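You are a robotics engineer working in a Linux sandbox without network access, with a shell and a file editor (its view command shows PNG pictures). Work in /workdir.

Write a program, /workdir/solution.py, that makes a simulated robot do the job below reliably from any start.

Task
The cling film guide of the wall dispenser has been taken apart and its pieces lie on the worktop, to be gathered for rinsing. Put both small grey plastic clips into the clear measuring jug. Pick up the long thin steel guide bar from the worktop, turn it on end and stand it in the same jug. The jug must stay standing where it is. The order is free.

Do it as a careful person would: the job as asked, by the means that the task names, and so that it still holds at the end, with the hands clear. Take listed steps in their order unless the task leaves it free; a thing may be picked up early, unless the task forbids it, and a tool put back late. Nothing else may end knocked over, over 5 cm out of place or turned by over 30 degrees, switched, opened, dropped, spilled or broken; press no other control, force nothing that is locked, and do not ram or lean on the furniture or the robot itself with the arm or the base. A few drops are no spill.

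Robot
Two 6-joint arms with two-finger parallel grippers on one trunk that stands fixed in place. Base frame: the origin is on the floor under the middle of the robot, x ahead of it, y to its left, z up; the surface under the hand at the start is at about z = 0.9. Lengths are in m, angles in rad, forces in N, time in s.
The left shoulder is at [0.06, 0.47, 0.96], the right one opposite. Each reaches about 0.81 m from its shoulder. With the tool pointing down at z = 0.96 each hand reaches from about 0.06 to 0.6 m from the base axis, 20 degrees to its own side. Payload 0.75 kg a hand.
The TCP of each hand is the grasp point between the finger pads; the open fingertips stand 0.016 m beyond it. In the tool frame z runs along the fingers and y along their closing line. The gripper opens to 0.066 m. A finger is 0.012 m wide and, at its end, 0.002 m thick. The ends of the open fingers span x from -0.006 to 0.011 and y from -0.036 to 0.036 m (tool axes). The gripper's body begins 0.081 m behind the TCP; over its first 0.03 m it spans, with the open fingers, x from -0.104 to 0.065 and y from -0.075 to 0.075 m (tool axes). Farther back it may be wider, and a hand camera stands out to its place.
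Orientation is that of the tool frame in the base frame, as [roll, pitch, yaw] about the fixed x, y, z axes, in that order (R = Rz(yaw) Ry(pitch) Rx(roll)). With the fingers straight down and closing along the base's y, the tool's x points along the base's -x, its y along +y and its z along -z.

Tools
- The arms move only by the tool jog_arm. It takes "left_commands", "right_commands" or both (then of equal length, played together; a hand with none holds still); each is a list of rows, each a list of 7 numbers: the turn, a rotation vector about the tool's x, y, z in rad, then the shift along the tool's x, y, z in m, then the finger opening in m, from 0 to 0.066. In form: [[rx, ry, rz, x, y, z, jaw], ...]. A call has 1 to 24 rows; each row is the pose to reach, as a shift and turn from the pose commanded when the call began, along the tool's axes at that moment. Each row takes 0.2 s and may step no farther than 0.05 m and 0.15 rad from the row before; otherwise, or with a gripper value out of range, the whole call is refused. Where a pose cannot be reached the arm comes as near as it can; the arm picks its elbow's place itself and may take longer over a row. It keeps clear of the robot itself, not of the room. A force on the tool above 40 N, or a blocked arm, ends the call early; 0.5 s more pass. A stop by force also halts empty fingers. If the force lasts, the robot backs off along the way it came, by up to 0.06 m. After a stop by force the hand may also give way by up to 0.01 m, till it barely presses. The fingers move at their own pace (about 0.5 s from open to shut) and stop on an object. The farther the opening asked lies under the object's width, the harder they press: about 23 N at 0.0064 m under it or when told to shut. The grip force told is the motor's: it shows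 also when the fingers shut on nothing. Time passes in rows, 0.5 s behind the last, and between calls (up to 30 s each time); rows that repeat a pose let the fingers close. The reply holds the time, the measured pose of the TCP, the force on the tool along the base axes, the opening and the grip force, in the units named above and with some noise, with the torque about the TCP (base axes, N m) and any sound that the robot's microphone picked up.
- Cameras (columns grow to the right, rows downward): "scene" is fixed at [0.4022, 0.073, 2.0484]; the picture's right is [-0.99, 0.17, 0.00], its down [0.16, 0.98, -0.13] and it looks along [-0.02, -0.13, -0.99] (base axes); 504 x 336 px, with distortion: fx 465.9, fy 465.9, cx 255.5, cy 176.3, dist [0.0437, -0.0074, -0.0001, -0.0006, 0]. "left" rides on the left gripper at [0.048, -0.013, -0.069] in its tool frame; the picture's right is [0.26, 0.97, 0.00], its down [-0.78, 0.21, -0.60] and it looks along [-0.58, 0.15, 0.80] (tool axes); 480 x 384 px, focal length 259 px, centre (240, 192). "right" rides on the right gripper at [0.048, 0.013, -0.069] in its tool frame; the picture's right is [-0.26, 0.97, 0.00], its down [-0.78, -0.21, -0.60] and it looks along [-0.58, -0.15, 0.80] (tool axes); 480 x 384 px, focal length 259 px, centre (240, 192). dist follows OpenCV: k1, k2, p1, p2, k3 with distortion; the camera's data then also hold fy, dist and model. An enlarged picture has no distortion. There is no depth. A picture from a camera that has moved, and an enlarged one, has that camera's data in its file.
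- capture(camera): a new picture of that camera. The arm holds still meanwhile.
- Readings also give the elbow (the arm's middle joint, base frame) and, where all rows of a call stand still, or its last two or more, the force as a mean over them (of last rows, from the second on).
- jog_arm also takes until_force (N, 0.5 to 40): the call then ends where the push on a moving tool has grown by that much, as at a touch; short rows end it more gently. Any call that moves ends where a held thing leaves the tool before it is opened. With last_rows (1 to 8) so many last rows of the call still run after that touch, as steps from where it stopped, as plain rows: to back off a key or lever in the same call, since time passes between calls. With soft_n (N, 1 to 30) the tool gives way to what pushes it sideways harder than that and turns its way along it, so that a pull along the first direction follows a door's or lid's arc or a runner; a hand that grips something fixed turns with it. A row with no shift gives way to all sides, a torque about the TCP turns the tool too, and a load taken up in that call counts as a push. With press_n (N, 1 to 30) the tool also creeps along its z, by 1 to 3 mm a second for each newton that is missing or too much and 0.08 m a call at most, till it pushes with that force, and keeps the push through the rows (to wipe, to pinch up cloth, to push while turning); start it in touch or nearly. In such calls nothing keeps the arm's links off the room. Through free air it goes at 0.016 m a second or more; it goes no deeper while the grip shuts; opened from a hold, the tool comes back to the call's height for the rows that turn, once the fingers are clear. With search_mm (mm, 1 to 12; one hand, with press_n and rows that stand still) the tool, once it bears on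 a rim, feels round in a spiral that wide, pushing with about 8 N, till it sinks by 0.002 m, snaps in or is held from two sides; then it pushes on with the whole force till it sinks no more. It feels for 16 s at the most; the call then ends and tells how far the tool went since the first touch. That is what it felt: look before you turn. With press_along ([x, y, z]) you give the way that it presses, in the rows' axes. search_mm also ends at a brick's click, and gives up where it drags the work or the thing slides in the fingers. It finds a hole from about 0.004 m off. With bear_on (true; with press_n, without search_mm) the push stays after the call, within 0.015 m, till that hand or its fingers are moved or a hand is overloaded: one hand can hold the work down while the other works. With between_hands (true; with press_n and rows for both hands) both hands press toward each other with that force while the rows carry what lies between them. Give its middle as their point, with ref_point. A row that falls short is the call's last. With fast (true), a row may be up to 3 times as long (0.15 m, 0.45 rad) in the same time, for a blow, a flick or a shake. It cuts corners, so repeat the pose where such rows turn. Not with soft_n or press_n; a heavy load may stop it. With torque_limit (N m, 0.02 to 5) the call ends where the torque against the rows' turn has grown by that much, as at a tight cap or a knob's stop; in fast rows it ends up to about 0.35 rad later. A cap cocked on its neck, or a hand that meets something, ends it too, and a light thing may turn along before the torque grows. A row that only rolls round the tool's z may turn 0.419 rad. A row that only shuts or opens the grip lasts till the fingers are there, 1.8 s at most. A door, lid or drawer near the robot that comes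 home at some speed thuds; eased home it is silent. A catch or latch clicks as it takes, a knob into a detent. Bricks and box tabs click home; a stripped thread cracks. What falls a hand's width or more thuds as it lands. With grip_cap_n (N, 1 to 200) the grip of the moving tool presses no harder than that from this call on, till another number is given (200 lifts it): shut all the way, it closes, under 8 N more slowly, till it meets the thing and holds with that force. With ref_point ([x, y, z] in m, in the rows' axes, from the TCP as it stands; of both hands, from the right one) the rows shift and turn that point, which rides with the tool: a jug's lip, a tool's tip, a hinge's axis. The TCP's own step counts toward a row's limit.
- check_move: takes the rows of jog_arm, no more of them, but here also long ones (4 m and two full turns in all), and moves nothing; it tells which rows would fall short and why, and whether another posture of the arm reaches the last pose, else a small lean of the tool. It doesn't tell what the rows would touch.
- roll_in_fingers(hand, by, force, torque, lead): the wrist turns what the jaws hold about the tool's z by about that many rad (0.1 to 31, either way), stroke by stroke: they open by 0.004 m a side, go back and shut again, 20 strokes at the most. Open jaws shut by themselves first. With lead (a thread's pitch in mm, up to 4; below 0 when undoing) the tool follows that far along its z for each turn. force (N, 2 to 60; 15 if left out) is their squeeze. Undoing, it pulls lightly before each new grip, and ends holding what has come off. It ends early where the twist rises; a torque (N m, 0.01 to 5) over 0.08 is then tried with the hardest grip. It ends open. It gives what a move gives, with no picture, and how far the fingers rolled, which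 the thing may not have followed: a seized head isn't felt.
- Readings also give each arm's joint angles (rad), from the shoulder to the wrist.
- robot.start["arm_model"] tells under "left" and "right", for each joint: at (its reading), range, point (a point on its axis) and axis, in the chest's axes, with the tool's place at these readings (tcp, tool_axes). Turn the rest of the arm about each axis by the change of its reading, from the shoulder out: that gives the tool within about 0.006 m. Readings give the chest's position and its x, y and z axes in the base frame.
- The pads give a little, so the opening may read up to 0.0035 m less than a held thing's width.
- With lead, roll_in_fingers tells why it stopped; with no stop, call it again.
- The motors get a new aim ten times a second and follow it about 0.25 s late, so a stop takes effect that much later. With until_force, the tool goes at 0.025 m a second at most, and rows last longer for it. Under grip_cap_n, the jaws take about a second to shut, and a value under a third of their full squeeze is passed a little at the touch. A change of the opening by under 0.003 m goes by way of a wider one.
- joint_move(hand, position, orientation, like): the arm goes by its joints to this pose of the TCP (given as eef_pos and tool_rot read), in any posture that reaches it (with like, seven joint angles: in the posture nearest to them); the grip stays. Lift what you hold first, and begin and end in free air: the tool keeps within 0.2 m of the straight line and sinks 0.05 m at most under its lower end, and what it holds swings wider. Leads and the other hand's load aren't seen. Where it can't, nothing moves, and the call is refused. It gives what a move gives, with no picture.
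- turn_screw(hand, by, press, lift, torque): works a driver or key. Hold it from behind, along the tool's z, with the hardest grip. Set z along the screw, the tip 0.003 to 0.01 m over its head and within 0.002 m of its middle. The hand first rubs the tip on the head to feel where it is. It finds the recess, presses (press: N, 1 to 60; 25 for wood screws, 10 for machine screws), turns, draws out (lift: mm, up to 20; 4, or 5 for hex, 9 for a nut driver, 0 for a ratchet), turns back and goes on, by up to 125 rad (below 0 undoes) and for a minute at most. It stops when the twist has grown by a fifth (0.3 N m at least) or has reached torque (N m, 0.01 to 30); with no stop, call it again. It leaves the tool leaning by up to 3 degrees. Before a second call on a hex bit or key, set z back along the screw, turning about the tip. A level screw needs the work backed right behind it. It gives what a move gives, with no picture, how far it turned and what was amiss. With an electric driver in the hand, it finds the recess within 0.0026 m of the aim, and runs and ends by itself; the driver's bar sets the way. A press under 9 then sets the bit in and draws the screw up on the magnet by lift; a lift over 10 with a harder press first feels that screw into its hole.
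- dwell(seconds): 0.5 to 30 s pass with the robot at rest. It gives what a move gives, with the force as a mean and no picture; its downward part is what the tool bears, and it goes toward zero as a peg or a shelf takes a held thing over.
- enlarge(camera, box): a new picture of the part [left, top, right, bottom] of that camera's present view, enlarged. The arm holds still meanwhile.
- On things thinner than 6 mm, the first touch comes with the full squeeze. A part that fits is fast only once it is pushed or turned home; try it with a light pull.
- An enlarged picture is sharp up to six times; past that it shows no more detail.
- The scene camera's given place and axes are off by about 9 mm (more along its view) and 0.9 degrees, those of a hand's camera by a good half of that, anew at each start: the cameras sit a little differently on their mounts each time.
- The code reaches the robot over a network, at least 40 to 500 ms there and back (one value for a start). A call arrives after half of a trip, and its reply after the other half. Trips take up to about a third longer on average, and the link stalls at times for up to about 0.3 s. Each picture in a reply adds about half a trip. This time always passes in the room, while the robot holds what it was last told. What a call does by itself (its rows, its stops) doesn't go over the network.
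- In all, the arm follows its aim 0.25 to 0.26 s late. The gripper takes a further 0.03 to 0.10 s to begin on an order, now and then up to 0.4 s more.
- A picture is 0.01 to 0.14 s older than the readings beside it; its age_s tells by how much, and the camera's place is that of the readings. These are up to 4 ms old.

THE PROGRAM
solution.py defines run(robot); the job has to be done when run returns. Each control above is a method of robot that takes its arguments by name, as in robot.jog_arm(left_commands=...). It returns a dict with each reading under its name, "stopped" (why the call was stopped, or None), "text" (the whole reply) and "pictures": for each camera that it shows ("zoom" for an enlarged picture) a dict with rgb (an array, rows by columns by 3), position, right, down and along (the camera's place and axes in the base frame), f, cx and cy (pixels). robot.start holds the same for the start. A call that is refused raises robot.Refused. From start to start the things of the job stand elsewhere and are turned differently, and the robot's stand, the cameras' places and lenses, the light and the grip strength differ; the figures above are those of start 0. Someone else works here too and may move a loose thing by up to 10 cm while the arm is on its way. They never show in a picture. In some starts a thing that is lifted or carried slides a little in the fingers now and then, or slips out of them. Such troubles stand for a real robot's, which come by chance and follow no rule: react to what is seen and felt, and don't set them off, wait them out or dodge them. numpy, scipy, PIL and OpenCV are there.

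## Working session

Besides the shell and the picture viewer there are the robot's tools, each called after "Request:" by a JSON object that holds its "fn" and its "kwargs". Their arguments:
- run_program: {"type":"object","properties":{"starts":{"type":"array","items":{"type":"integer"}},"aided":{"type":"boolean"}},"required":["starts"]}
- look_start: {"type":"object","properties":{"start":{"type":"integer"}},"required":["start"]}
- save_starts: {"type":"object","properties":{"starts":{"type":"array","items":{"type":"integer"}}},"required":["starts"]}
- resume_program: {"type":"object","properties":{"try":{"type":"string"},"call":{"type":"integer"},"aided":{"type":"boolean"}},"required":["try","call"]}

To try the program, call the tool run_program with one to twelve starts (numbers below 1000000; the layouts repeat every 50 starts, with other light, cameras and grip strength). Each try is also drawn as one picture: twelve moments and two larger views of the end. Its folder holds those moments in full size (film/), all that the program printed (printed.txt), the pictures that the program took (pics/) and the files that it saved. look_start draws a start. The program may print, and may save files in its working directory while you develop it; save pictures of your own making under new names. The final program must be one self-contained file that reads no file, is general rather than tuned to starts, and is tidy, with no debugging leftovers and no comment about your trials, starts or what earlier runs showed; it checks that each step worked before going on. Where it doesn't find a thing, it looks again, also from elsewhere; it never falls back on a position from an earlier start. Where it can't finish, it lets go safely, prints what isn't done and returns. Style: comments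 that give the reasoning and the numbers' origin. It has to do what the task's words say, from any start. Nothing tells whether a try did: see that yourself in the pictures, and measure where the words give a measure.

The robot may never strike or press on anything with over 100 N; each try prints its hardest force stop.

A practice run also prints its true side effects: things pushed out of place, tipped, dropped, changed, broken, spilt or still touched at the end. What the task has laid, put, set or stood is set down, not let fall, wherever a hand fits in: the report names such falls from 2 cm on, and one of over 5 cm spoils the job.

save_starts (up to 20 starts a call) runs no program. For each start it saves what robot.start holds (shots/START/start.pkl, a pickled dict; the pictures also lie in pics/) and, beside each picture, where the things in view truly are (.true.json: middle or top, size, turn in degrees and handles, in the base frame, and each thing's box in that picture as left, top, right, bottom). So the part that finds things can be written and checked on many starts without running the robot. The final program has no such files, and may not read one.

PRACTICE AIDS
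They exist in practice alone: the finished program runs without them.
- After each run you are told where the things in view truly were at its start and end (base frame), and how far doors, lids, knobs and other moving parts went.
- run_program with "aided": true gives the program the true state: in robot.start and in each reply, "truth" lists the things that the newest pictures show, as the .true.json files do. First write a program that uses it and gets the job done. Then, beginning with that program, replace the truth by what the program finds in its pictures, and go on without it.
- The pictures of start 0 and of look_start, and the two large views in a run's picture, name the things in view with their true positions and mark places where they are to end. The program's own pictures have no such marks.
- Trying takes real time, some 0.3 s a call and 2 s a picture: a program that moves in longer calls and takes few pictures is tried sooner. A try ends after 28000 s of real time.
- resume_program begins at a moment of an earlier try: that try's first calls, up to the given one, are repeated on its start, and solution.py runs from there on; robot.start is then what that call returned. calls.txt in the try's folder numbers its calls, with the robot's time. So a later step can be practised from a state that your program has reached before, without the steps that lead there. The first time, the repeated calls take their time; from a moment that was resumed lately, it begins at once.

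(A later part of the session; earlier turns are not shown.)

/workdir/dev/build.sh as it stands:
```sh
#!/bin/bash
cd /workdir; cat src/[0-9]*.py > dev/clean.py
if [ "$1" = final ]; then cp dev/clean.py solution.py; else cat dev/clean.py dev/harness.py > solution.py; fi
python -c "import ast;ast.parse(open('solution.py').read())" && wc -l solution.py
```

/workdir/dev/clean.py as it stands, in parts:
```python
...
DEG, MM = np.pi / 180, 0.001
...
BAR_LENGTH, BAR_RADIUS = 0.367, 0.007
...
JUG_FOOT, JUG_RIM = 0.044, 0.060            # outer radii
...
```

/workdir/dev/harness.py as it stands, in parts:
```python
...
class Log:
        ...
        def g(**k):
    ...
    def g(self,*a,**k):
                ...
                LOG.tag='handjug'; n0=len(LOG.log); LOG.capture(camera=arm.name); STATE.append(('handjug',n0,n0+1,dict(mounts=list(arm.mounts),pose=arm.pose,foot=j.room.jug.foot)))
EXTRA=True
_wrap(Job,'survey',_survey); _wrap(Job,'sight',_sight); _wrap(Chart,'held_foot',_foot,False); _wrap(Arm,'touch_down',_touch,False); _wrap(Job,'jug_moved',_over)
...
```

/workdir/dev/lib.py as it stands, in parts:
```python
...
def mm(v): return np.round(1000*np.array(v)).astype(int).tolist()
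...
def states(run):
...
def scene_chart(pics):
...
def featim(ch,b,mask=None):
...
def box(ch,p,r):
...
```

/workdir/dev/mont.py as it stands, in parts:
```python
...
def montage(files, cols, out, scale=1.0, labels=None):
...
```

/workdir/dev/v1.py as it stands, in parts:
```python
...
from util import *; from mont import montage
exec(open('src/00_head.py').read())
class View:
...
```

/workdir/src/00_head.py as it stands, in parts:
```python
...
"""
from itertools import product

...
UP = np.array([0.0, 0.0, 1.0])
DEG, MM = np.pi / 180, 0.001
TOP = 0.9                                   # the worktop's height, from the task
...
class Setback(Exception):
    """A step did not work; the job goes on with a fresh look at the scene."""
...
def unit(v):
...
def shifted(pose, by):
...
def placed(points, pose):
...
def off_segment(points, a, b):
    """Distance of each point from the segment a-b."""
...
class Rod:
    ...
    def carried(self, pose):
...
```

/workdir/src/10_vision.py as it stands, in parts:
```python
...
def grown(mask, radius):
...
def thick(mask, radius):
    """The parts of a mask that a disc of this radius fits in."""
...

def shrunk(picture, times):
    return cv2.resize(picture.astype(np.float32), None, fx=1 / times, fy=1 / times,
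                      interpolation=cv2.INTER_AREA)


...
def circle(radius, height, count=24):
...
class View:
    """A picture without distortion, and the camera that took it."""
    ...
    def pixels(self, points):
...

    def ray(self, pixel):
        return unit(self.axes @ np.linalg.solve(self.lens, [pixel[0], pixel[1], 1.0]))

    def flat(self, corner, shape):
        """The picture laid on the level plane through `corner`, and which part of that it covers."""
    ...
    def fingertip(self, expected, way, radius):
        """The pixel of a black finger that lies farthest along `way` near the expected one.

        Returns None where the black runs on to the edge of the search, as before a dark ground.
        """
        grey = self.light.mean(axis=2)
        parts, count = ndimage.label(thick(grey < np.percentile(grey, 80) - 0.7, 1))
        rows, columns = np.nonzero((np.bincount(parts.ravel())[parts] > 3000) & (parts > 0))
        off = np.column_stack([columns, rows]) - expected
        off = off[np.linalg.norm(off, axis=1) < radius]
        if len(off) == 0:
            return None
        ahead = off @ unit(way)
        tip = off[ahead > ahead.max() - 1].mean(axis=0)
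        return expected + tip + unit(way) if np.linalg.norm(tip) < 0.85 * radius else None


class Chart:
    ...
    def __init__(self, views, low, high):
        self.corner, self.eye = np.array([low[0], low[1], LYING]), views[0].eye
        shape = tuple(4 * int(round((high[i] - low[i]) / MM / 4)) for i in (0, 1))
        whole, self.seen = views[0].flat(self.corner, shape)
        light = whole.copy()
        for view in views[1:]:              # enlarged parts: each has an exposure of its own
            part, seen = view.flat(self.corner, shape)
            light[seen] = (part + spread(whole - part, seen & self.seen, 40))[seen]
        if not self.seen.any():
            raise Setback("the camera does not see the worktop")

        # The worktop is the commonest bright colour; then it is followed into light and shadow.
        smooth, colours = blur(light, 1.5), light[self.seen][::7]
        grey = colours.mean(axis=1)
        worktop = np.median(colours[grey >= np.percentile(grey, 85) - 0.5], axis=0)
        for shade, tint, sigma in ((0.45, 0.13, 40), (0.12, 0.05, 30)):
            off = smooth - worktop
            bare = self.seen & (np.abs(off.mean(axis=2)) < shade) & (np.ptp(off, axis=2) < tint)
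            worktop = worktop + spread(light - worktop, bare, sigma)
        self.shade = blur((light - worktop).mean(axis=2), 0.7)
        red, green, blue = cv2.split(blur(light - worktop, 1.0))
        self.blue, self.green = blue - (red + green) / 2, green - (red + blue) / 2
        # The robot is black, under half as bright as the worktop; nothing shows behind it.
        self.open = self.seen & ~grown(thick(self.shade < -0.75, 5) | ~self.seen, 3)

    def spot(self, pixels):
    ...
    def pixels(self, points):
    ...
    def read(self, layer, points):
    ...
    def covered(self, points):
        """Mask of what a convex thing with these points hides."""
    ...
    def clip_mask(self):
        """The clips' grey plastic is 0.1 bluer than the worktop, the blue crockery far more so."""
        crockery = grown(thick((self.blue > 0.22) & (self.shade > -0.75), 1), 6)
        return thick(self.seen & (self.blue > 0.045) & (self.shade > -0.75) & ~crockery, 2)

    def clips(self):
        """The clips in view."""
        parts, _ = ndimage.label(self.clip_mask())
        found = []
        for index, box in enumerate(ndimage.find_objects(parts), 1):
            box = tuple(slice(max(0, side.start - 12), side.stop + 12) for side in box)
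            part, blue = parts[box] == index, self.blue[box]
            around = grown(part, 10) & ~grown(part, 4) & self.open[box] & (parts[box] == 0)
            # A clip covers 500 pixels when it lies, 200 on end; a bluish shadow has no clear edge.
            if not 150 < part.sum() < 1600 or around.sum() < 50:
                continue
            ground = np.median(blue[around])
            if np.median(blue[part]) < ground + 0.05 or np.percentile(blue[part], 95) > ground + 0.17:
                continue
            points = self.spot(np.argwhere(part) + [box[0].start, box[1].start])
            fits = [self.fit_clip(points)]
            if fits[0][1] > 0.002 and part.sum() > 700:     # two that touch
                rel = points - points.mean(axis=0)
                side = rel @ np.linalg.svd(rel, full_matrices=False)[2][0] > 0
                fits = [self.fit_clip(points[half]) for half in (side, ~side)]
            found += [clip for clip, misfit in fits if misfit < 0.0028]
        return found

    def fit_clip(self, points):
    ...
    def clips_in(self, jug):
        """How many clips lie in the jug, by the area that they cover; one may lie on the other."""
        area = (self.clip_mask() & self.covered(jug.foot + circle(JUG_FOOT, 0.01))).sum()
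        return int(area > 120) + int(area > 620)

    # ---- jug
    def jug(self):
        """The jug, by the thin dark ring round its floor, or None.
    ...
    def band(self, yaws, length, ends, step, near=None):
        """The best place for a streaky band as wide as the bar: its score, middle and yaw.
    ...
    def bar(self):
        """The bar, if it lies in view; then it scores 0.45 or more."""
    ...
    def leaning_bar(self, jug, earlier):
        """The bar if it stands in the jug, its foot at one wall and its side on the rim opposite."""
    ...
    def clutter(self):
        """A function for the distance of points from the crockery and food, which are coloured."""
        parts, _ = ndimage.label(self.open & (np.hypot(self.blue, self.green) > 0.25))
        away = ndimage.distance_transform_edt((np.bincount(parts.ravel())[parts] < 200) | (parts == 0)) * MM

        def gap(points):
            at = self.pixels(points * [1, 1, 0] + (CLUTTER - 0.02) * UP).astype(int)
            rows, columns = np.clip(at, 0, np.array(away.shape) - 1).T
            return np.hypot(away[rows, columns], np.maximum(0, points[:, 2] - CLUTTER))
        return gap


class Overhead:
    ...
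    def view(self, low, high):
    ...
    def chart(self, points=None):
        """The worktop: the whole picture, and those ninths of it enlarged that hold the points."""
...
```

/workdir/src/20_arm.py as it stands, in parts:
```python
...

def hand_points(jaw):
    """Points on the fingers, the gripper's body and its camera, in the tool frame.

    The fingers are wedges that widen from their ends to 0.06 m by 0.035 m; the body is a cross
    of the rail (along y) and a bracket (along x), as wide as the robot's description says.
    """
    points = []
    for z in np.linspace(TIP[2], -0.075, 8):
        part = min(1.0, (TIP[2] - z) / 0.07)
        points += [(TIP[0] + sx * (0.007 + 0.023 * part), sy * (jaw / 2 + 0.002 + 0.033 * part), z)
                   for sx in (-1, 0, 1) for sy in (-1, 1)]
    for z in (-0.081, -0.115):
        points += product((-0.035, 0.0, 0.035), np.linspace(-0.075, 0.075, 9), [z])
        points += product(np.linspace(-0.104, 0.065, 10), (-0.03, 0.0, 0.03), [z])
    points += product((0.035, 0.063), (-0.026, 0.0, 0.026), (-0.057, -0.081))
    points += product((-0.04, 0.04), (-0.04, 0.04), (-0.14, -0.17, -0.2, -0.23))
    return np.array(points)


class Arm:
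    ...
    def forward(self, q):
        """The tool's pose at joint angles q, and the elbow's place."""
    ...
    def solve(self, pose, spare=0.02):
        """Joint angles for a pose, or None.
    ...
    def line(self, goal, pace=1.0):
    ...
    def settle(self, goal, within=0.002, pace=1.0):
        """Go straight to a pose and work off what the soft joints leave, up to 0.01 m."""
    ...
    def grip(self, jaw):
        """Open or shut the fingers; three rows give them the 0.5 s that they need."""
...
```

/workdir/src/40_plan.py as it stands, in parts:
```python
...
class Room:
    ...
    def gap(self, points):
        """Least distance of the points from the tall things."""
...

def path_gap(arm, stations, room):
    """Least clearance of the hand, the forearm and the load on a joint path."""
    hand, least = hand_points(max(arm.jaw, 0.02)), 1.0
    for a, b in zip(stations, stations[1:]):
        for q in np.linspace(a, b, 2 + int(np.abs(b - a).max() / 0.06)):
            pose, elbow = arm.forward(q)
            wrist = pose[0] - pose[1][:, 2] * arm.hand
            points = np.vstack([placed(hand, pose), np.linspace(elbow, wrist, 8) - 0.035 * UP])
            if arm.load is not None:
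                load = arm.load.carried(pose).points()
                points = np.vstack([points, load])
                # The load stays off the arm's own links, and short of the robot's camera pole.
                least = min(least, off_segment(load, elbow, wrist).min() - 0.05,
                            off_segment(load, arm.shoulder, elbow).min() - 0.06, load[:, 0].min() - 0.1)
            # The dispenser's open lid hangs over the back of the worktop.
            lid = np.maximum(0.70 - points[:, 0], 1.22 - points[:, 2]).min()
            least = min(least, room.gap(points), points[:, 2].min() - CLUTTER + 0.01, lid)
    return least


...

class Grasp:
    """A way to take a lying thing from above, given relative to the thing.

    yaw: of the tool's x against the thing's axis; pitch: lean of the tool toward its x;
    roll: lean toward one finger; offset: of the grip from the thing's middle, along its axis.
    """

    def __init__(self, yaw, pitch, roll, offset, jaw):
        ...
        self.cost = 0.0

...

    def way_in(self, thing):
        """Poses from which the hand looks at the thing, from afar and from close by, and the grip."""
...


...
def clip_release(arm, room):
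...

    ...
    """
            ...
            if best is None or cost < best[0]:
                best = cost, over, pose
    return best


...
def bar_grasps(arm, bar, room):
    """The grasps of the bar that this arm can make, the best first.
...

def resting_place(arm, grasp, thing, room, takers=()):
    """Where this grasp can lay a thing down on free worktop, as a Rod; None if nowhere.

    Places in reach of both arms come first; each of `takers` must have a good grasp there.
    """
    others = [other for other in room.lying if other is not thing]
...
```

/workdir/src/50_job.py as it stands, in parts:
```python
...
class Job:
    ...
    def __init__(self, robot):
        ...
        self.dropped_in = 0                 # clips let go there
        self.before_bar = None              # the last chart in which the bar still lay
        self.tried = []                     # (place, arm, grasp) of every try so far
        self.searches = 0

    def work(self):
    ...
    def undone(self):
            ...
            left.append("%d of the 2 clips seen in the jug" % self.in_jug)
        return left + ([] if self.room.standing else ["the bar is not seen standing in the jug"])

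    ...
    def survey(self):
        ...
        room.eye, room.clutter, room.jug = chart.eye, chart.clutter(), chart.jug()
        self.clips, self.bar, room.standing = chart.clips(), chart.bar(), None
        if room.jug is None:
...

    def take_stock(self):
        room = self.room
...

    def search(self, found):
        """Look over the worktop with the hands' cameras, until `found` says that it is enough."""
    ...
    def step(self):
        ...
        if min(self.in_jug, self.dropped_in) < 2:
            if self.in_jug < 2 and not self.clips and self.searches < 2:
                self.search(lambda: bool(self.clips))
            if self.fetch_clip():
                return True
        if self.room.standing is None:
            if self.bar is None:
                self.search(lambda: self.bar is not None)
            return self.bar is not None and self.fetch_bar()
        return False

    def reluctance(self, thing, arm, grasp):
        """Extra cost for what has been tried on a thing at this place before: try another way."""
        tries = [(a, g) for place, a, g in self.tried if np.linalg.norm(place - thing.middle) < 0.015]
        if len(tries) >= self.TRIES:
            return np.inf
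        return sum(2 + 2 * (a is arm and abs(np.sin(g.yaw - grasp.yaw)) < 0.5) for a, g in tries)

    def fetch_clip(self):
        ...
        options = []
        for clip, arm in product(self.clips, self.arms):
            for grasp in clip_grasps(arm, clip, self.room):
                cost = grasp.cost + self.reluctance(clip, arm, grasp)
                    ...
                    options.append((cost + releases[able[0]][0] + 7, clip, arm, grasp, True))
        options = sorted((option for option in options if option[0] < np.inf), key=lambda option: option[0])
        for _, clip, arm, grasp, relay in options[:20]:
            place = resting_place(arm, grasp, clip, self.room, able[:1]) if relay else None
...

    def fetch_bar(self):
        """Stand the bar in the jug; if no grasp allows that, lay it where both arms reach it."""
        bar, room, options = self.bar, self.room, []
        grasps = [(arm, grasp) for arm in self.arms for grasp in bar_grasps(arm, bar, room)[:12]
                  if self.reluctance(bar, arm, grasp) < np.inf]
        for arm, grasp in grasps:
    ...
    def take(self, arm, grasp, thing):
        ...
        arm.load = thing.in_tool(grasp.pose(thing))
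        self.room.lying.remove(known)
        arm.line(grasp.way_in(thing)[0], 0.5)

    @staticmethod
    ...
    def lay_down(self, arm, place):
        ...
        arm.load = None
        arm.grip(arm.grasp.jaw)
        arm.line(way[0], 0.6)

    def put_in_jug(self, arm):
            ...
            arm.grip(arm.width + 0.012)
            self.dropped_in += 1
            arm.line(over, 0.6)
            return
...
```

View /workdir/runs/011_start4/film.png

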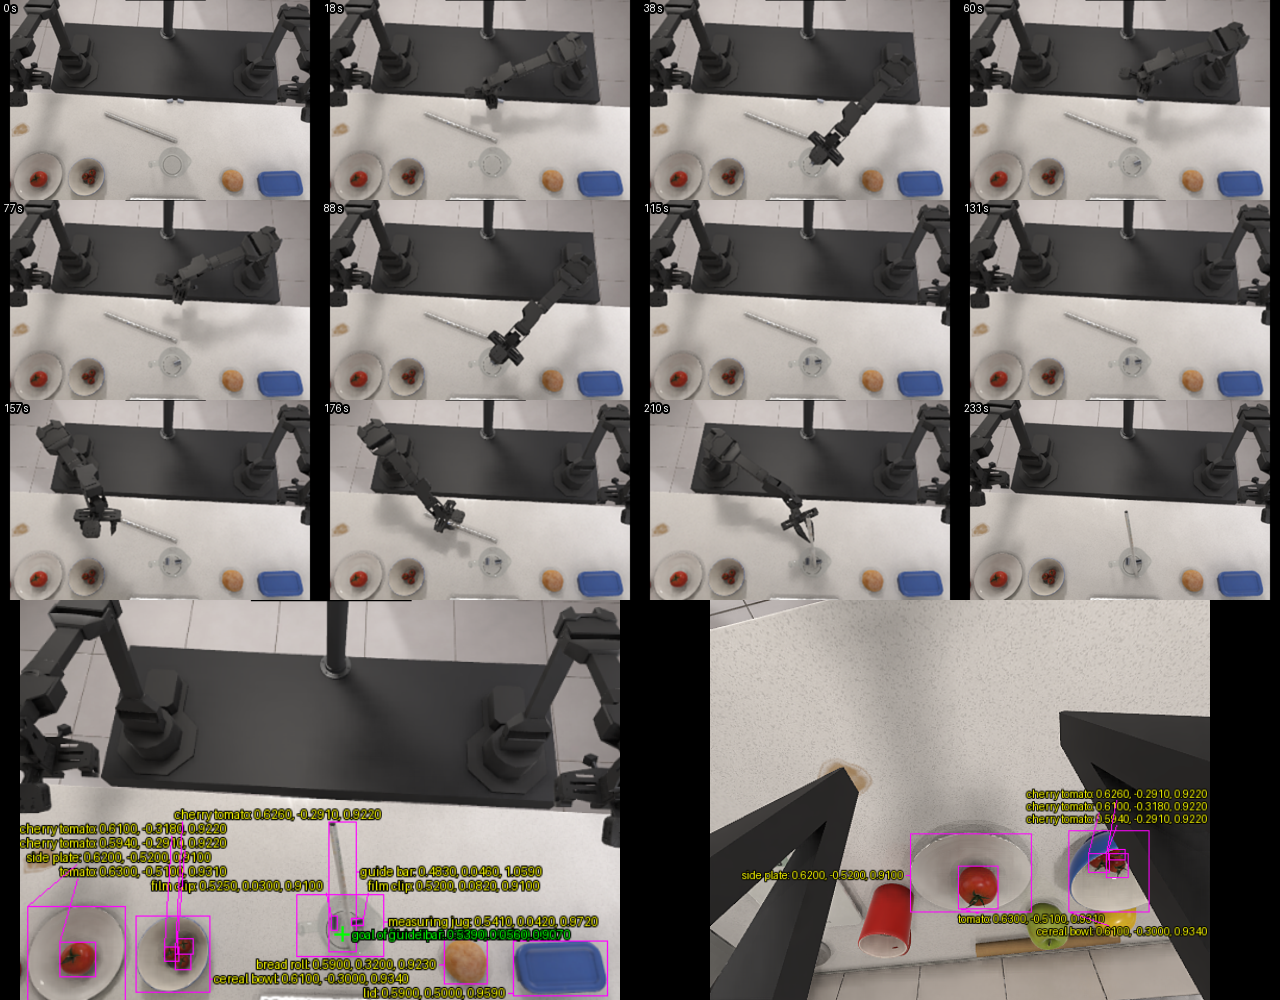

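```bash
cd /workdir && cat > dev/v11.py <<'E'
exec(open('dev/lib.py').read())
ims=[]
for run in sys.argv[1:]:
    S,L,P=states(run)
    for k,a,b,d,pics in S:
        if k!='survey': continue
        ch=scene_chart(pics); j=ch.jug()
        if j is None: continue
        bx=box(ch,j.foot,60)
        V=[View(p[2]) for p in pics if 'zoom' in p[2]['file']]
        s,m,y=ch.band(np.arange(0,180,1.5)*DEG,BAR_LENGTH,2.0,2)
        print(run,a,'barscore %.2f'%s,mm(m),(ch.clip_mask() & ch.covered(j.foot + circle(JUG_FOOT, 0.01))).sum())
        raw=None
        for v in V[1:]:
            part,seen=v.flat(ch.corner,ch.seen.shape)
            if seen[bx].all(): raw=(np.exp(part[bx])-6).clip(0,255).astype('u1')[::-1,::-1,::-1]
        if raw is None: raw=np.zeros((120,120,3),'u1')
        ims.append(np.vstack([raw,featim(ch,bx,ch.clip_mask())]))
montage(ims,8,'dev/m.png',1.5)
E
python dev/v11.py 011_start1 011_start4
```

```text
011_start1 1 barscore 0.41 [466, -6, 907] 0
011_start1 54 barscore 0.41 [466, -6, 907] 448
011_start1 104 barscore 0.41 [466, -6, 907] 882
011_start4 1 barscore 0.60 [365, -98, 907] 0
011_start4 40 barscore 0.60 [365, -98, 907] 239
011_start4 78 barscore 0.60 [365, -98, 907] 497
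011_start4 101 barscore 0.60 [365, -98, 907] 516
011_start4 167 barscore 0.48 [452, 58, 907] 489
```

View /workdir/dev/m.png

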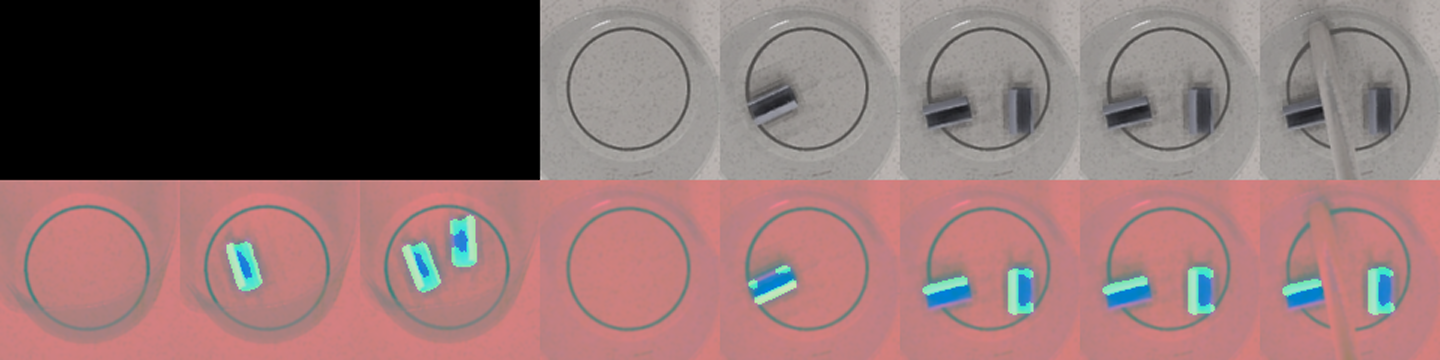

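```bash
cd /workdir && for f in v6 v7 v8 v9; do echo "## $f"; cat dev/$f.py; done; cat > dev/v12.py <<'E'
exec(open('dev/lib.py').read())
for run,idx in (('011_start4',78),('011_start1',104)):
    S,L,P=states(run)
    for k,a,b,d,pics in S:
        if k=='survey' and a==idx:
            ch=scene_chart(pics); j=ch.jug(); m=ch.covered(j.foot+circle(JUG_FOOT,0.01))
            d_=thick(ch.shade<-0.75,1)
            print('clip dark',(d_&m).sum(),np.percentile(ch.blue[d_&m],[5,50,95]),np.percentile(ch.shade[d_&m],[5,50,95]),np.percentile(ch.green[d_&m],[5,50,95]))
            r=thick(ch.shade<-0.75,6)&ch.seen
            print('robot',np.percentile(ch.blue[r],[5,50,95]),np.percentile(ch.shade[r],[5,50,95]))
E
python dev/v12.py
```

```text
## v6
exec(open('dev/lib.py').read())
ims=[];lab=[]
for run in RUNS:
    ch,T=old_chart(run); M=ch.clip_mask(); parts,_=ndimage.label(M)
    for c in ch.clips():
        r,k=ch.pixels(c.middle).round().astype(int); b=(slice(max(r-40,0),r+40),slice(max(k-40,0),k+40))
        i=np.bincount(parts[b][25:55,25:55].ravel(),minlength=2)[1:].argmax()+1; part=parts[b]==i; ring=grown(part,10)&~grown(part,4)&ch.open[b]
        print(run,mm(c.middle)[:2],'area',part.sum(),'fit %.4f'%ch.fit_clip(ch.spot(np.argwhere(parts==i)))[1],'blue',np.percentile(ch.blue[b][part],[20,50,95]).round(3),'green %.3f'%np.median(ch.green[b][part]),'maxnear %.2f'%ch.blue[b][grown(part,8)&ch.open[b]].max(),'ring shade',np.percentile(ch.shade[b][ring],[10,50,90]).round(2))
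        ims.append(np.stack([128+ch.blue[b]*700,128+M[b]*100,200+ch.shade[b]*200],-1).clip(0,255).astype('u1')); lab.append('')
montage(ims,9,'dev/m.png',2)
## v7
exec(open('dev/lib.py').read())
ims=[];lab=[]
for run in RUNS:
    ch,(jug,bar,clips)=old_chart(run); j=ch.jug(); C=[min(ch.clips(),key=lambda c:np.linalg.norm(c.middle-t.middle)) for t in clips]
    seen=np.array([j.foot]+[c.middle for c in C]); true=np.array([jug.foot]+[c.middle for c in clips])
    f=lambda x:np.concatenate([(cast(Rotation.from_rotvec(x).apply(seen-ch.eye)+ch.eye,ch.eye,.904)-true)[:,:2].ravel(),x*0.05])
    Rc=Rotation.from_rotvec(least_squares(f,np.zeros(3)).x).as_matrix()
    L,P=run_pics(run); out=[]
    for i,t,p,r,l in P:
        if t.split()[0] in('tip','overjug'):
            h=t.split()[1]; v=View(p); pos=np.array(l[h+'_eef_pos']); R=Rotation.from_euler('xyz',l[h+'_tool_rot']).as_matrix()
            tip=pos+R@TIP; e=v.pixels(tip); way=e-v.pixels(tip-0.05*R[:,2]); sc=v.lens[0,0]/np.linalg.norm(tip-v.eye)
            q=v.fingertip(e,way,0.035*sc); ang=np.degrees(np.arccos(unit(tip-v.eye)@R[:,2]))
            if q is None: out.append('%s None'%t)
            else: out.append('%s raw%s arm%s a%.0f'%(t[:1]+h[0],mm(cast(v.eye+v.ray(q),v.eye,tip[2])-tip)[:2],mm(cast(v.eye+Rc@v.ray(q),v.eye,tip[2])-tip)[:2],ang))
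            if t[0]=='o':
                im=p['rgb'][:,:,::-1].copy(); cv2.circle(im,tuple(e.round().astype(int).tolist()),2,(0,0,255),-1)
                if q is not None: cv2.circle(im,tuple(q.round().astype(int).tolist()),2,(0,255,0),-1)
                ims.append(im); lab.append(run+' %.0f'%ang)
    print(run,' | '.join(out))
montage(ims,4,'dev/m.png',0.9,lab)
## v8
exec(open('dev/lib.py').read())
ims=[];lab=[]
for run in [r for r in RUNS if r[:3]=='010']:
    ch,(jug,bar,clips)=old_chart(run); j=ch.jug()
    L,P=run_pics(run); r0,c0=ch.pixels(j.foot+0.15*UP).astype(int); b=(slice(max(0,r0-220),r0+100),slice(c0-220,c0+220))
    for i,t,p,r,l in P:
        if t.split()[0] in('beside','over') and 'zoom' in p['file']:
            now=Chart([View(p)],(0.14,-0.56),(0.9,0.56)); d=(now.shade-ch.shade)*now.seen*ch.seen
            ims.append((128+d[b]*500).clip(0,255).astype('u1')[::-1,::-1,None].repeat(3,2)); lab.append(run[4:]+t)
montage(ims,4,'dev/m.png',1.05,lab)
## v9
exec(open('dev/lib.py').read())
def mount(view,pose,width):
    corners=placed(np.array([[0.011,side*(width/2+0.001),0.016] for side in(-1,1)]),pose); e=view.pixels(corners)
    ways=view.pixels(corners+np.array([[0.0016,-side*0.0011,0] for side in(-1,1)])@pose[1].T)-e
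    tips=[view.fingertip(a,w,50) for a,w in zip(e,ways)]
    if any(t is None for t in tips): return None,None
    f=least_squares(lambda s:(view.pixels(corners-pose[1]@s)-tips).ravel(),np.zeros(3)); return f.x,np.linalg.norm(f.fun)
for run in RUNS:
    L,P=run_pics(run); print(run)
    for h in('left','right'):
        l=L[0][2]; pose=(np.array(l[h+'_eef_pos']),Rotation.from_euler('xyz',l[h+'_tool_rot']).as_matrix())
        m,res=mount(View(pickle.load(open('shots/%s/start.pkl'%run.split('start')[1],'rb'))['pictures'][h]),pose,l[h+'_gripper_width'])
        print('   start',h[0],None if m is None else (np.round(m*1000,1).tolist(),round(res,1)),end='')
    print()
    for i,t,p,r,l in P:
        if t[:5] in('clip0','clip1','clip2','bar0 ','bar1 ','bar2 '):
            h=t.split()[1]; v=View(p); pose=(np.array(l[h+'_eef_pos']),Rotation.from_euler('xyz',l[h+'_tool_rot']).as_matrix())
            m,res=mount(v,pose,l[h+'_gripper_width']); out='   %s mount %s'%(t[:7],None if m is None else (np.round(m*1000,1).tolist(),round(res,1)))
            if m is not None: v.eye=v.eye+pose[1]@m
            _,bar,clips=parse(r['truth']); c0=pose[0]; ch=Chart([v],c0[:2]-0.13,c0[:2]+0.13)
            if t[0]=='c':
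                for c in ch.clips():
                    k=min(clips,key=lambda k:np.linalg.norm(k.middle-c.middle)); out+=' clip err(tool) %s %.0f'%(mm((c.middle-k.middle)@pose[1])[:2],dang(bearing(c.axis),bearing(k.axis)))
            else:
                y=bearing(bar.axis); s,mid,yaw=ch.band(y+np.arange(-20,21)*DEG,0.14,0,1); n=heading(y+np.pi/2); at=mid+heading(yaw)*((c0-mid)@heading(yaw))
                out+=' bar %.2f lat %.1f along %.0f yaw %.0f'%(s,1000*(at-bar.middle)@n,1000*(mid-c0)@heading(y),dang(yaw,y))
            if run in RUNS[:3]+RUNS[6:7]: print(out)
clip dark 347 [0.09474891 0.10830057 0.12451276] [-1.31670218 -0.89898622 -0.77604893] [-0.04230629 -0.03357053 -0.02201797]
robot [-0.18557465  0.02141464  0.04630339] [-1.72414982 -1.3471154  -0.96364415]
clip dark 150 [0.11466815 0.1246624  0.13514854] [-0.9026701  -0.80628768 -0.75399021] [-0.04092267 -0.03265798 -0.02648438]
robot [-0.0313542   0.03068703  0.05044419] [-1.62637612 -1.18982798 -0.7861257 ]
```

```bash
cd /workdir && python - <<'E'
import re
def sub(f,a,b,n=1):
    s=open(f).read(); assert s.count(a)>=1,(f,a); 
    if n==1: assert s.count(a)==1,(f,a,s.count(a))
    open(f,'w').write(s.replace(a,b))
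V='src/10_vision.py'
sub(V,'''def shrunk(picture, times):''','''def large(mask, area):
    """The connected parts of a mask that have at least this many pixels."""
    parts, _ = ndimage.label(mask)
    return mask & (np.bincount(parts.ravel())[parts] >= area)


def shrunk(picture, times):''')
sub(V,'''    def ray(self, pixel):
        return unit(self.axes @ np.linalg.solve(self.lens, [pixel[0], pixel[1], 1.0]))

''','')
sub(V,'''        parts, count = ndimage.label(thick(grey < np.percentile(grey, 80) - 0.7, 1))
        rows, columns = np.nonzero((np.bincount(parts.ravel())[parts] > 3000) & (parts > 0))
''','''        rows, columns = np.nonzero(large(thick(grey < np.percentile(grey, 80) - 0.7, 1), 3000))
''')
sub(V,'''        # The robot is black, under half as bright as the worktop; nothing shows behind it.
        self.open = self.seen & ~grown(thick(self.shade < -0.75, 5) | ~self.seen, 3)
''','''        # The robot is black, under half as bright as the worktop; nothing shows behind it.  The
        # inside of an upturned clip is as dark, but even two of them cover under 1000 pixels.
        self.black = large(thick(self.shade < -0.75, 2), 1000)
        self.open = self.seen & ~grown(self.black | ~self.seen, 3)
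''')
sub(V,'''        crockery = grown(thick((self.blue > 0.22) & (self.shade > -0.75), 1), 6)
        return thick(self.seen & (self.blue > 0.045) & (self.shade > -0.75) & ~crockery, 2)

    def clips(self):
        """The clips in view."""''','''        crockery = grown(thick((self.blue > 0.22) & ~self.black, 1), 6)
        return thick(self.seen & (self.blue > 0.045) & ~self.black & ~crockery, 2)

    def clips(self):
        """The clips in view, the surest first."""''')
sub(V,'''            found += [clip for clip, misfit in fits if misfit < 0.0028]
        return found
''','''            found += fits
        # A whole clip fits its outline to 0.0014 m; one that is partly hidden fits worse.
        return [clip for clip, misfit in sorted(found, key=lambda fit: fit[1]) if misfit < 0.0028]
''')
sub(V,'''        parts, _ = ndimage.label(self.open & (np.hypot(self.blue, self.green) > 0.25))
        away = ndimage.distance_transform_edt((np.bincount(parts.ravel())[parts] < 200) | (parts == 0)) * MM
''','''        coloured = large(self.open & (np.hypot(self.blue, self.green) > 0.25), 200)
        away = ndimage.distance_transform_edt(~coloured) * MM
''')
P='src/40_plan.py'
s=open(P).read(); a=s.index('def path_gap'); b=s.index('class Grasp')
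s=s[:a]+'''def clearances(arm, q, room):
    """How far the hand, the forearm and the load are, at joint angles q, from the tall things,
    from the low ones (the foil roll is 0.04 m thick), from the robot itself, and from the
    dispenser's open lid, which hangs over the back of the worktop."""
    pose, elbow = arm.forward(q)
    wrist = pose[0] - pose[1][:, 2] * arm.hand
    points = np.vstack([placed(hand_points(max(arm.jaw, 0.02)), pose), np.linspace(elbow, wrist, 8) - 0.035 * UP])
    own = 1.0
    if arm.load is not None:
        load = arm.load.carried(pose).points()
        points = np.vstack([points, load])
        own = min(off_segment(load, elbow, wrist).min() - 0.03,
                  off_segment(load, arm.shoulder, elbow).min() - 0.04, load[:, 0].min() - 0.08)
    lid = np.maximum(0.72 - points[:, 0], 1.24 - points[:, 2]).min()
    return room.gap(points), points[:, 2].min() - TOP - 0.04, own, lid


def shortfall(arm, stations, room, wanted):
    """By how much a joint path misses the wanted clearance.

    Its ends may have less; away from them it has to gain a fifth of the way that it has gone.
    """
    path = np.vstack([np.linspace(a, b, 2 + int(np.abs(b - a).max() / 0.04))
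                      for a, b in zip([arm.joints] + stations, stations)])
    gaps = np.array([clearances(arm, q, room) for q in path])
    places = np.array([arm.forward(q)[0][0] for q in path])
    near_ends = [gaps[end] - 0.003 + np.linalg.norm(places - places[end], axis=1)[:, None] / 5 for end in (0, -1)]
    return (np.minimum(wanted, np.minimum(*near_ends)) - gaps).max()


def route(arm, goal, room):
    """Joint stations to the goal: straight if that is clear, else by way of a raised arm.

    Clear is 0.045 m: 0.02 for the error of a thing's place, the rest for the arm's sag, its
    own errors and its cutting of corners.
    """
    start, options, tried = arm.joints, [[goal]], []
    for lift, fold in product((0.15, 0.3, 0.5, 0.8), (0.0, 0.3, -0.25)):
        up = np.array([0, -lift, fold * lift * 2, 0, 0, 0])
        options += [[start + part * (goal - start) + up, goal] for part in (0.5, 0.2, 0.8)]
        options.append([start + up, goal + up, goal])
    for stations in options:
        if all(arm.solve(arm.forward(q)[0], 0.008) is not None for q in stations[:-1]):
            tried.append((shortfall(arm, stations, room, 0.045), stations))
            if tried[-1][0] <= 0:
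                return stations
    _, stations = min(tried, key=lambda option: option[0])
    if shortfall(arm, stations, room, 0.012) > 0.004:
        raise Setback("no clear way for the %s arm" % arm.name)
    return stations


'''+s[b:]
s=s.replace('''                best = cost, over, pose
    return best
''','''                higher = shifted(over, 0.02 * UP)
                best = cost, over if arm.solve(higher) is None else higher, pose
    return best
''').replace("room)\n\n\n\ndef resting","room)\n\n\ndef resting")
open(P,'w').write(s)
A='src/20_arm.py'
sub(A,'def hand_points(jaw):','@lru_cache(maxsize=None)\ndef hand_points(jaw):')
sub('src/00_head.py','from itertools import product','from functools import lru_cache\nfrom itertools import product')
J='src/50_job.py'
sub(J,'''        self.before_bar = None              # the last chart in which the bar still lay
''','''        self.before_bar = None              # the last chart in which the bar still lay
        self.bar_lifted = False
        self.bar_in_jug = False             # seen standing there
''')
sub(J,'''        return left + ([] if self.room.standing else [''','''        return left + ([] if self.bar_in_jug else [''')
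s=open(J).read(); a=s.index('        self.clips, self.bar, room.standing = chart.clips()'); b=s.index('    def take_stock')
s=s[:a]+'''        self.clips, self.bar, self.bar_in_jug = chart.clips(), chart.bar(), False
        if room.jug is None:
            self.search(lambda: room.jug is not None)
        if room.jug is not None:
            # A bar that seems to lie through the jug's floor stands in it.
            if self.bar is not None and self.bar.gap(room.jug.foot) < JUG_FOOT / 2:
                self.bar, self.bar_in_jug = None, self.bar_lifted
            if self.bar is None and self.bar_lifted:
                seen = chart.leaning_bar(room.jug, self.before_bar)
                self.bar_in_jug |= seen is not None
                room.standing = seen or room.standing       # unseen, it is still kept clear of
            else:
                self.before_bar, room.standing = chart, None
            # The standing bar may hide a clip.
            self.in_jug = max(chart.clips_in(room.jug), self.in_jug if room.standing else 0)
        self.take_stock()

'''+s[b:]
s=s.replace('''            if self.in_jug < 2 and not self.clips and self.searches < 2:
                self.search(lambda: bool(self.clips))
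''','''            if self.in_jug < 2 and not self.wanted_clips() and self.searches < 2:
                self.search(self.wanted_clips)
''').replace('''        if self.room.standing is None:
            if self.bar is None:''','''        if self.room.standing is None and not self.bar_in_jug:
            if self.bar is None:''').replace('''    def reluctance(self, thing, arm, grasp):
        """Extra cost for what has been tried on a thing at this place before: try another way."""
        tries = [(a, g) for place, a, g in self.tried if np.linalg.norm(place - thing.middle) < 0.015]
        if len(tries) >= self.TRIES:
            return np.inf
        return sum(2 + 2 * (a is arm and abs(np.sin(g.yaw - grasp.yaw)) < 0.5) for a, g in tries)
''','''    def tries(self, thing):
        return [(arm, grasp) for place, arm, grasp in self.tried if np.linalg.norm(place - thing.middle) < 0.015]

    def reluctance(self, thing, arm, grasp):
        """Extra cost for what has been tried on a thing at this place before: try another way."""
        return sum(2 + 2 * (a is arm and abs(np.sin(g.yaw - grasp.yaw)) < 0.5) for a, g in self.tries(thing))

    def wanted_clips(self):
        """As many of the surest clips as the jug still lacks."""
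        hopeful = [clip for clip in self.clips if len(self.tries(clip)) < self.TRIES]
        return hopeful[:2 - min(self.in_jug, self.dropped_in, 2)]
''').replace("product(self.clips, self.arms):\n            for grasp","product(self.wanted_clips(), self.arms):\n            for grasp").replace('''        options = sorted((option for option in options if option[0] < np.inf), key=lambda option: option[0])
        for _, clip, arm, grasp, relay in options[:20]:''','''        for _, clip, arm, grasp, relay in sorted(options, key=lambda option: option[0])[:20]:''').replace('''bar_grasps(arm, bar, room)[:12]
                  if self.reluctance(bar, arm, grasp) < np.inf]''','''bar_grasps(arm, bar, room)[:12]]''').replace('''            return self.bar is not None and self.fetch_bar()''','''            return self.bar is not None and len(self.tries(self.bar)) < self.TRIES and self.fetch_bar()''').replace('''        self.room.lying.remove(known)
        arm.line(grasp.way_in(thing)[0], 0.5)''','''        self.room.lying.remove(known)
        self.bar_lifted |= known is self.bar
        arm.settle(grasp.way_in(thing)[0], 0.01, 0.5)''').replace('''        arm.grip(arm.grasp.jaw)
        arm.line(way[0], 0.6)''','''        arm.grip(arm.grasp.jaw)
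        arm.settle(way[0], 0.01, 0.6)''').replace('''            self.dropped_in += 1
            arm.line(over, 0.6)''','''            self.dropped_in += 1
            arm.settle(over, 0.008, 0.6)''')
open(J,'w').write(s)
E
sed -i 's/^EXTRA=True/EXTRA=False/' dev/harness.py; python dev/v5.py; python dev/v11.py 011_start1 011_start4; grep -n "ray(" src/*
```

```text
010_start1 jug [8, 10] h [-2.  4.] n2 bar 0.42 [14, 9] 0.0 clip [8, 13] 0 clip [5, 10] 0 1.1 1.5
010_start2 jug [12, 1] h [-5.  7.] n3 bar 0.50 [9, -2] 0.5 clip [7, 3] -1 clip [7, 1] -1 0.8 1.5
010_start3 jug [15, -2] h [-6.  0.] n2 bar 0.49 [19, -7] 1.0 clip [20, -2] -2 clip [22, 1] 1 0.8 1.5
007_start4 jug [-10, 8] h [-1.  5.] n2 bar 0.60 [-10, 3] 0.0 clip [-11, 8] 0 clip [-11, 8] -4 0.8 1.5
010_start6 jug [-7, -1] h [-4.  2.] n2 bar 0.53 [-2, -6] 0.5 clip [-7, -5] 1 clip [-7, -3] -3 0.9 1.5
010_start7 jug [2, -6] h [-8. -2.] n2 bar 0.51 [-3, -8] 1.5 clip [-1, -8] -1 clip [3, -9] -2 clip [330, -295] -71  <<<<< 3 of 2 0.9 1.8
010_start9 jug [4, 6] h [-6.  0.] n2 bar 0.57 [8, 5] 0.0 clip [4, 7] -3 clip [3, 6] 1 0.8 1.7
007_start10 jug [2, -15] h [-6.  0.] n2 bar 0.47 [5, -14] -1.5 clip [2, -13] -1 clip [4, -13] 0 0.7 1.5
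011_start1 1 barscore 0.41 [466, -6, 907] 0
011_start1 54 barscore 0.41 [466, -6, 907] 536
011_start1 104 barscore 0.41 [466, -6, 907] 1074
011_start4 1 barscore 0.60 [365, -98, 907] 0
011_start4 40 barscore 0.60 [365, -98, 907] 504
011_start4 78 barscore 0.60 [365, -98, 907] 994
011_start4 101 barscore 0.60 [365, -98, 907] 1013
011_start4 167 barscore 0.49 [462, 60, 907] 917
src/00_head.py:19:UP = np.array([0.0, 0.0, 1.0])
src/00_head.py:29:HANDLE = np.array([[0.060, 0, 0.125], [0.092, 0, 0.125], [0.092, 0, 0.045]])    # middle lines,
src/00_head.py:30:SPOUT = np.array([[0.060, 0, 0.130], [0.073, 0, 0.145]])                        # from the foot
src/00_head.py:37:TIP = np.array([0.001, 0.0, 0.016])         # the middle between the fingers' ends
src/00_head.py:38:PAD = np.array([0.001, 0.0, 0.008])         # where a lying thing's axis is, the tips being down
src/00_head.py:50:    v = np.asarray(v, float)
src/00_head.py:55:    return np.array([v[0], v[1], 0.0])
src/00_head.py:59:    return np.array([np.cos(angle), np.sin(angle), 0.0])
src/00_head.py:112:        self.middle, self.axis = np.array(middle, float), unit(axis)
src/00_head.py:143:        self.foot, self.handles = np.array([foot[0], foot[1], TOP]), np.array(handles)
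src/10_vision.py:46:    return np.array([heading(a) * radius + UP * height for a in np.arange(count) * 2 * np.pi / count])
src/10_vision.py:55:        self.eye = np.array(picture["position"], float)
src/10_vision.py:57:        self.lens = np.array([[picture["f"], 0, picture["cx"] - 0.5],
src/10_vision.py:96:        self.corner, self.eye = np.array([low[0], low[1], LYING]), views[0].eye
src/10_vision.py:123:        return self.corner + np.insert(np.asarray(pixels, float) * MM, 2, 0, axis=-1)
src/10_vision.py:219:        points = np.array([[foot + line @ turn(2, angle + side * DEG).T for side in (0, -20, 20)]
src/10_vision.py:255:                best = score[at], self.spot((np.array(at) + 0.5) * step - 0.5), yaw
src/10_vision.py:337:            rows, columns = np.clip(at, 0, np.array(away.shape) - 1).T
src/10_vision.py:347:        self.size = np.array(robot.start["pictures"]["scene"]["rgb"].shape[1::-1])
src/10_vision.py:356:            points = np.array(list(product(*(np.linspace(a, b, 12)[1:-1] for a, b in zip(*AREA)), [TOP])))
src/20_arm.py:5:FLANGE = np.array([[0.0, 0.0, 1.0], [0.0, 1.0, 0.0], [-1.0, 0.0, 0.0]])
src/20_arm.py:26:    return np.array(points)
src/20_arm.py:37:        model, chest = robot.start["arm_model"][name], np.array(robot.start["chest position"])
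src/20_arm.py:38:        point, at = np.array(model["point"]) + chest, model["at"]
src/20_arm.py:40:        self.shoulder, self.range = point[1], np.array(model["range"])[MOVING]
src/20_arm.py:51:        return np.array(self.reply[self.name + "_joint angles"])[MOVING]
src/20_arm.py:55:        return (np.array(self.reply[self.name + "_eef_pos"]),
src/20_arm.py:85:        q = np.array([self.mirror * swing, self.upper_rise - upper,
src/20_arm.py:108:        corners = np.array([[0.007, side * (self.width / 2 + 0.001), TIP[2]] for side in (-1, 1)])
src/20_arm.py:146:        share = np.ones(count) if count < 3 else np.array([0.4] + [1] * count + [0.4])
src/20_arm.py:178:        stations = np.array([self.joints] + list(stations))
src/40_plan.py:49:    gaps = np.array([clearances(arm, q, room) for q in path])
src/40_plan.py:50:    places = np.array([arm.forward(q)[0][0] for q in path])
src/40_plan.py:63:        up = np.array([0, -lift, fold * lift * 2, 0, 0, 0])
src/40_plan.py:174:    in_tool = frame(held.axis, np.array([0.0, 0.0, -1.0]))
src/50_job.py:79:                place = np.array([ahead, 0.45 * arm.shoulder[1], RIM + 0.11])
src/50_job.py:246:        chart = self.overhead.chart(np.array(bar.ends()))
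src/50_job.py:247:        score, middle, _ = chart.band(bearing(bar.axis) + np.array([-1.5, 0, 1.5]) * DEG, BAR_LENGTH, 2.0, 2)
```

```bash
cd /workdir && python - <<'E'
f='src/10_vision.py'; s=open(f).read()
a='''        """How many clips lie in the jug, by the area that they cover; one may lie on the other."""
        area = (self.clip_mask() & self.covered(jug.foot + circle(JUG_FOOT, 0.01))).sum()
        return int(area > 120) + int(area > 620)
'''
b='''        """How many clips lie in the jug; a patch well over one clip's area is two that touch."""
        parts, _ = ndimage.label(self.clip_mask() & self.covered(jug.foot + circle(JUG_FOOT, 0.01)))
        areas = np.bincount(parts.ravel())[1:]
        return min(2, int((areas > 150).sum() + (areas > 700).sum()))
'''
assert a in s; open(f,'w').write(s.replace(a,b))
E
dev/build.sh
```

```text
1444 solution.py
```

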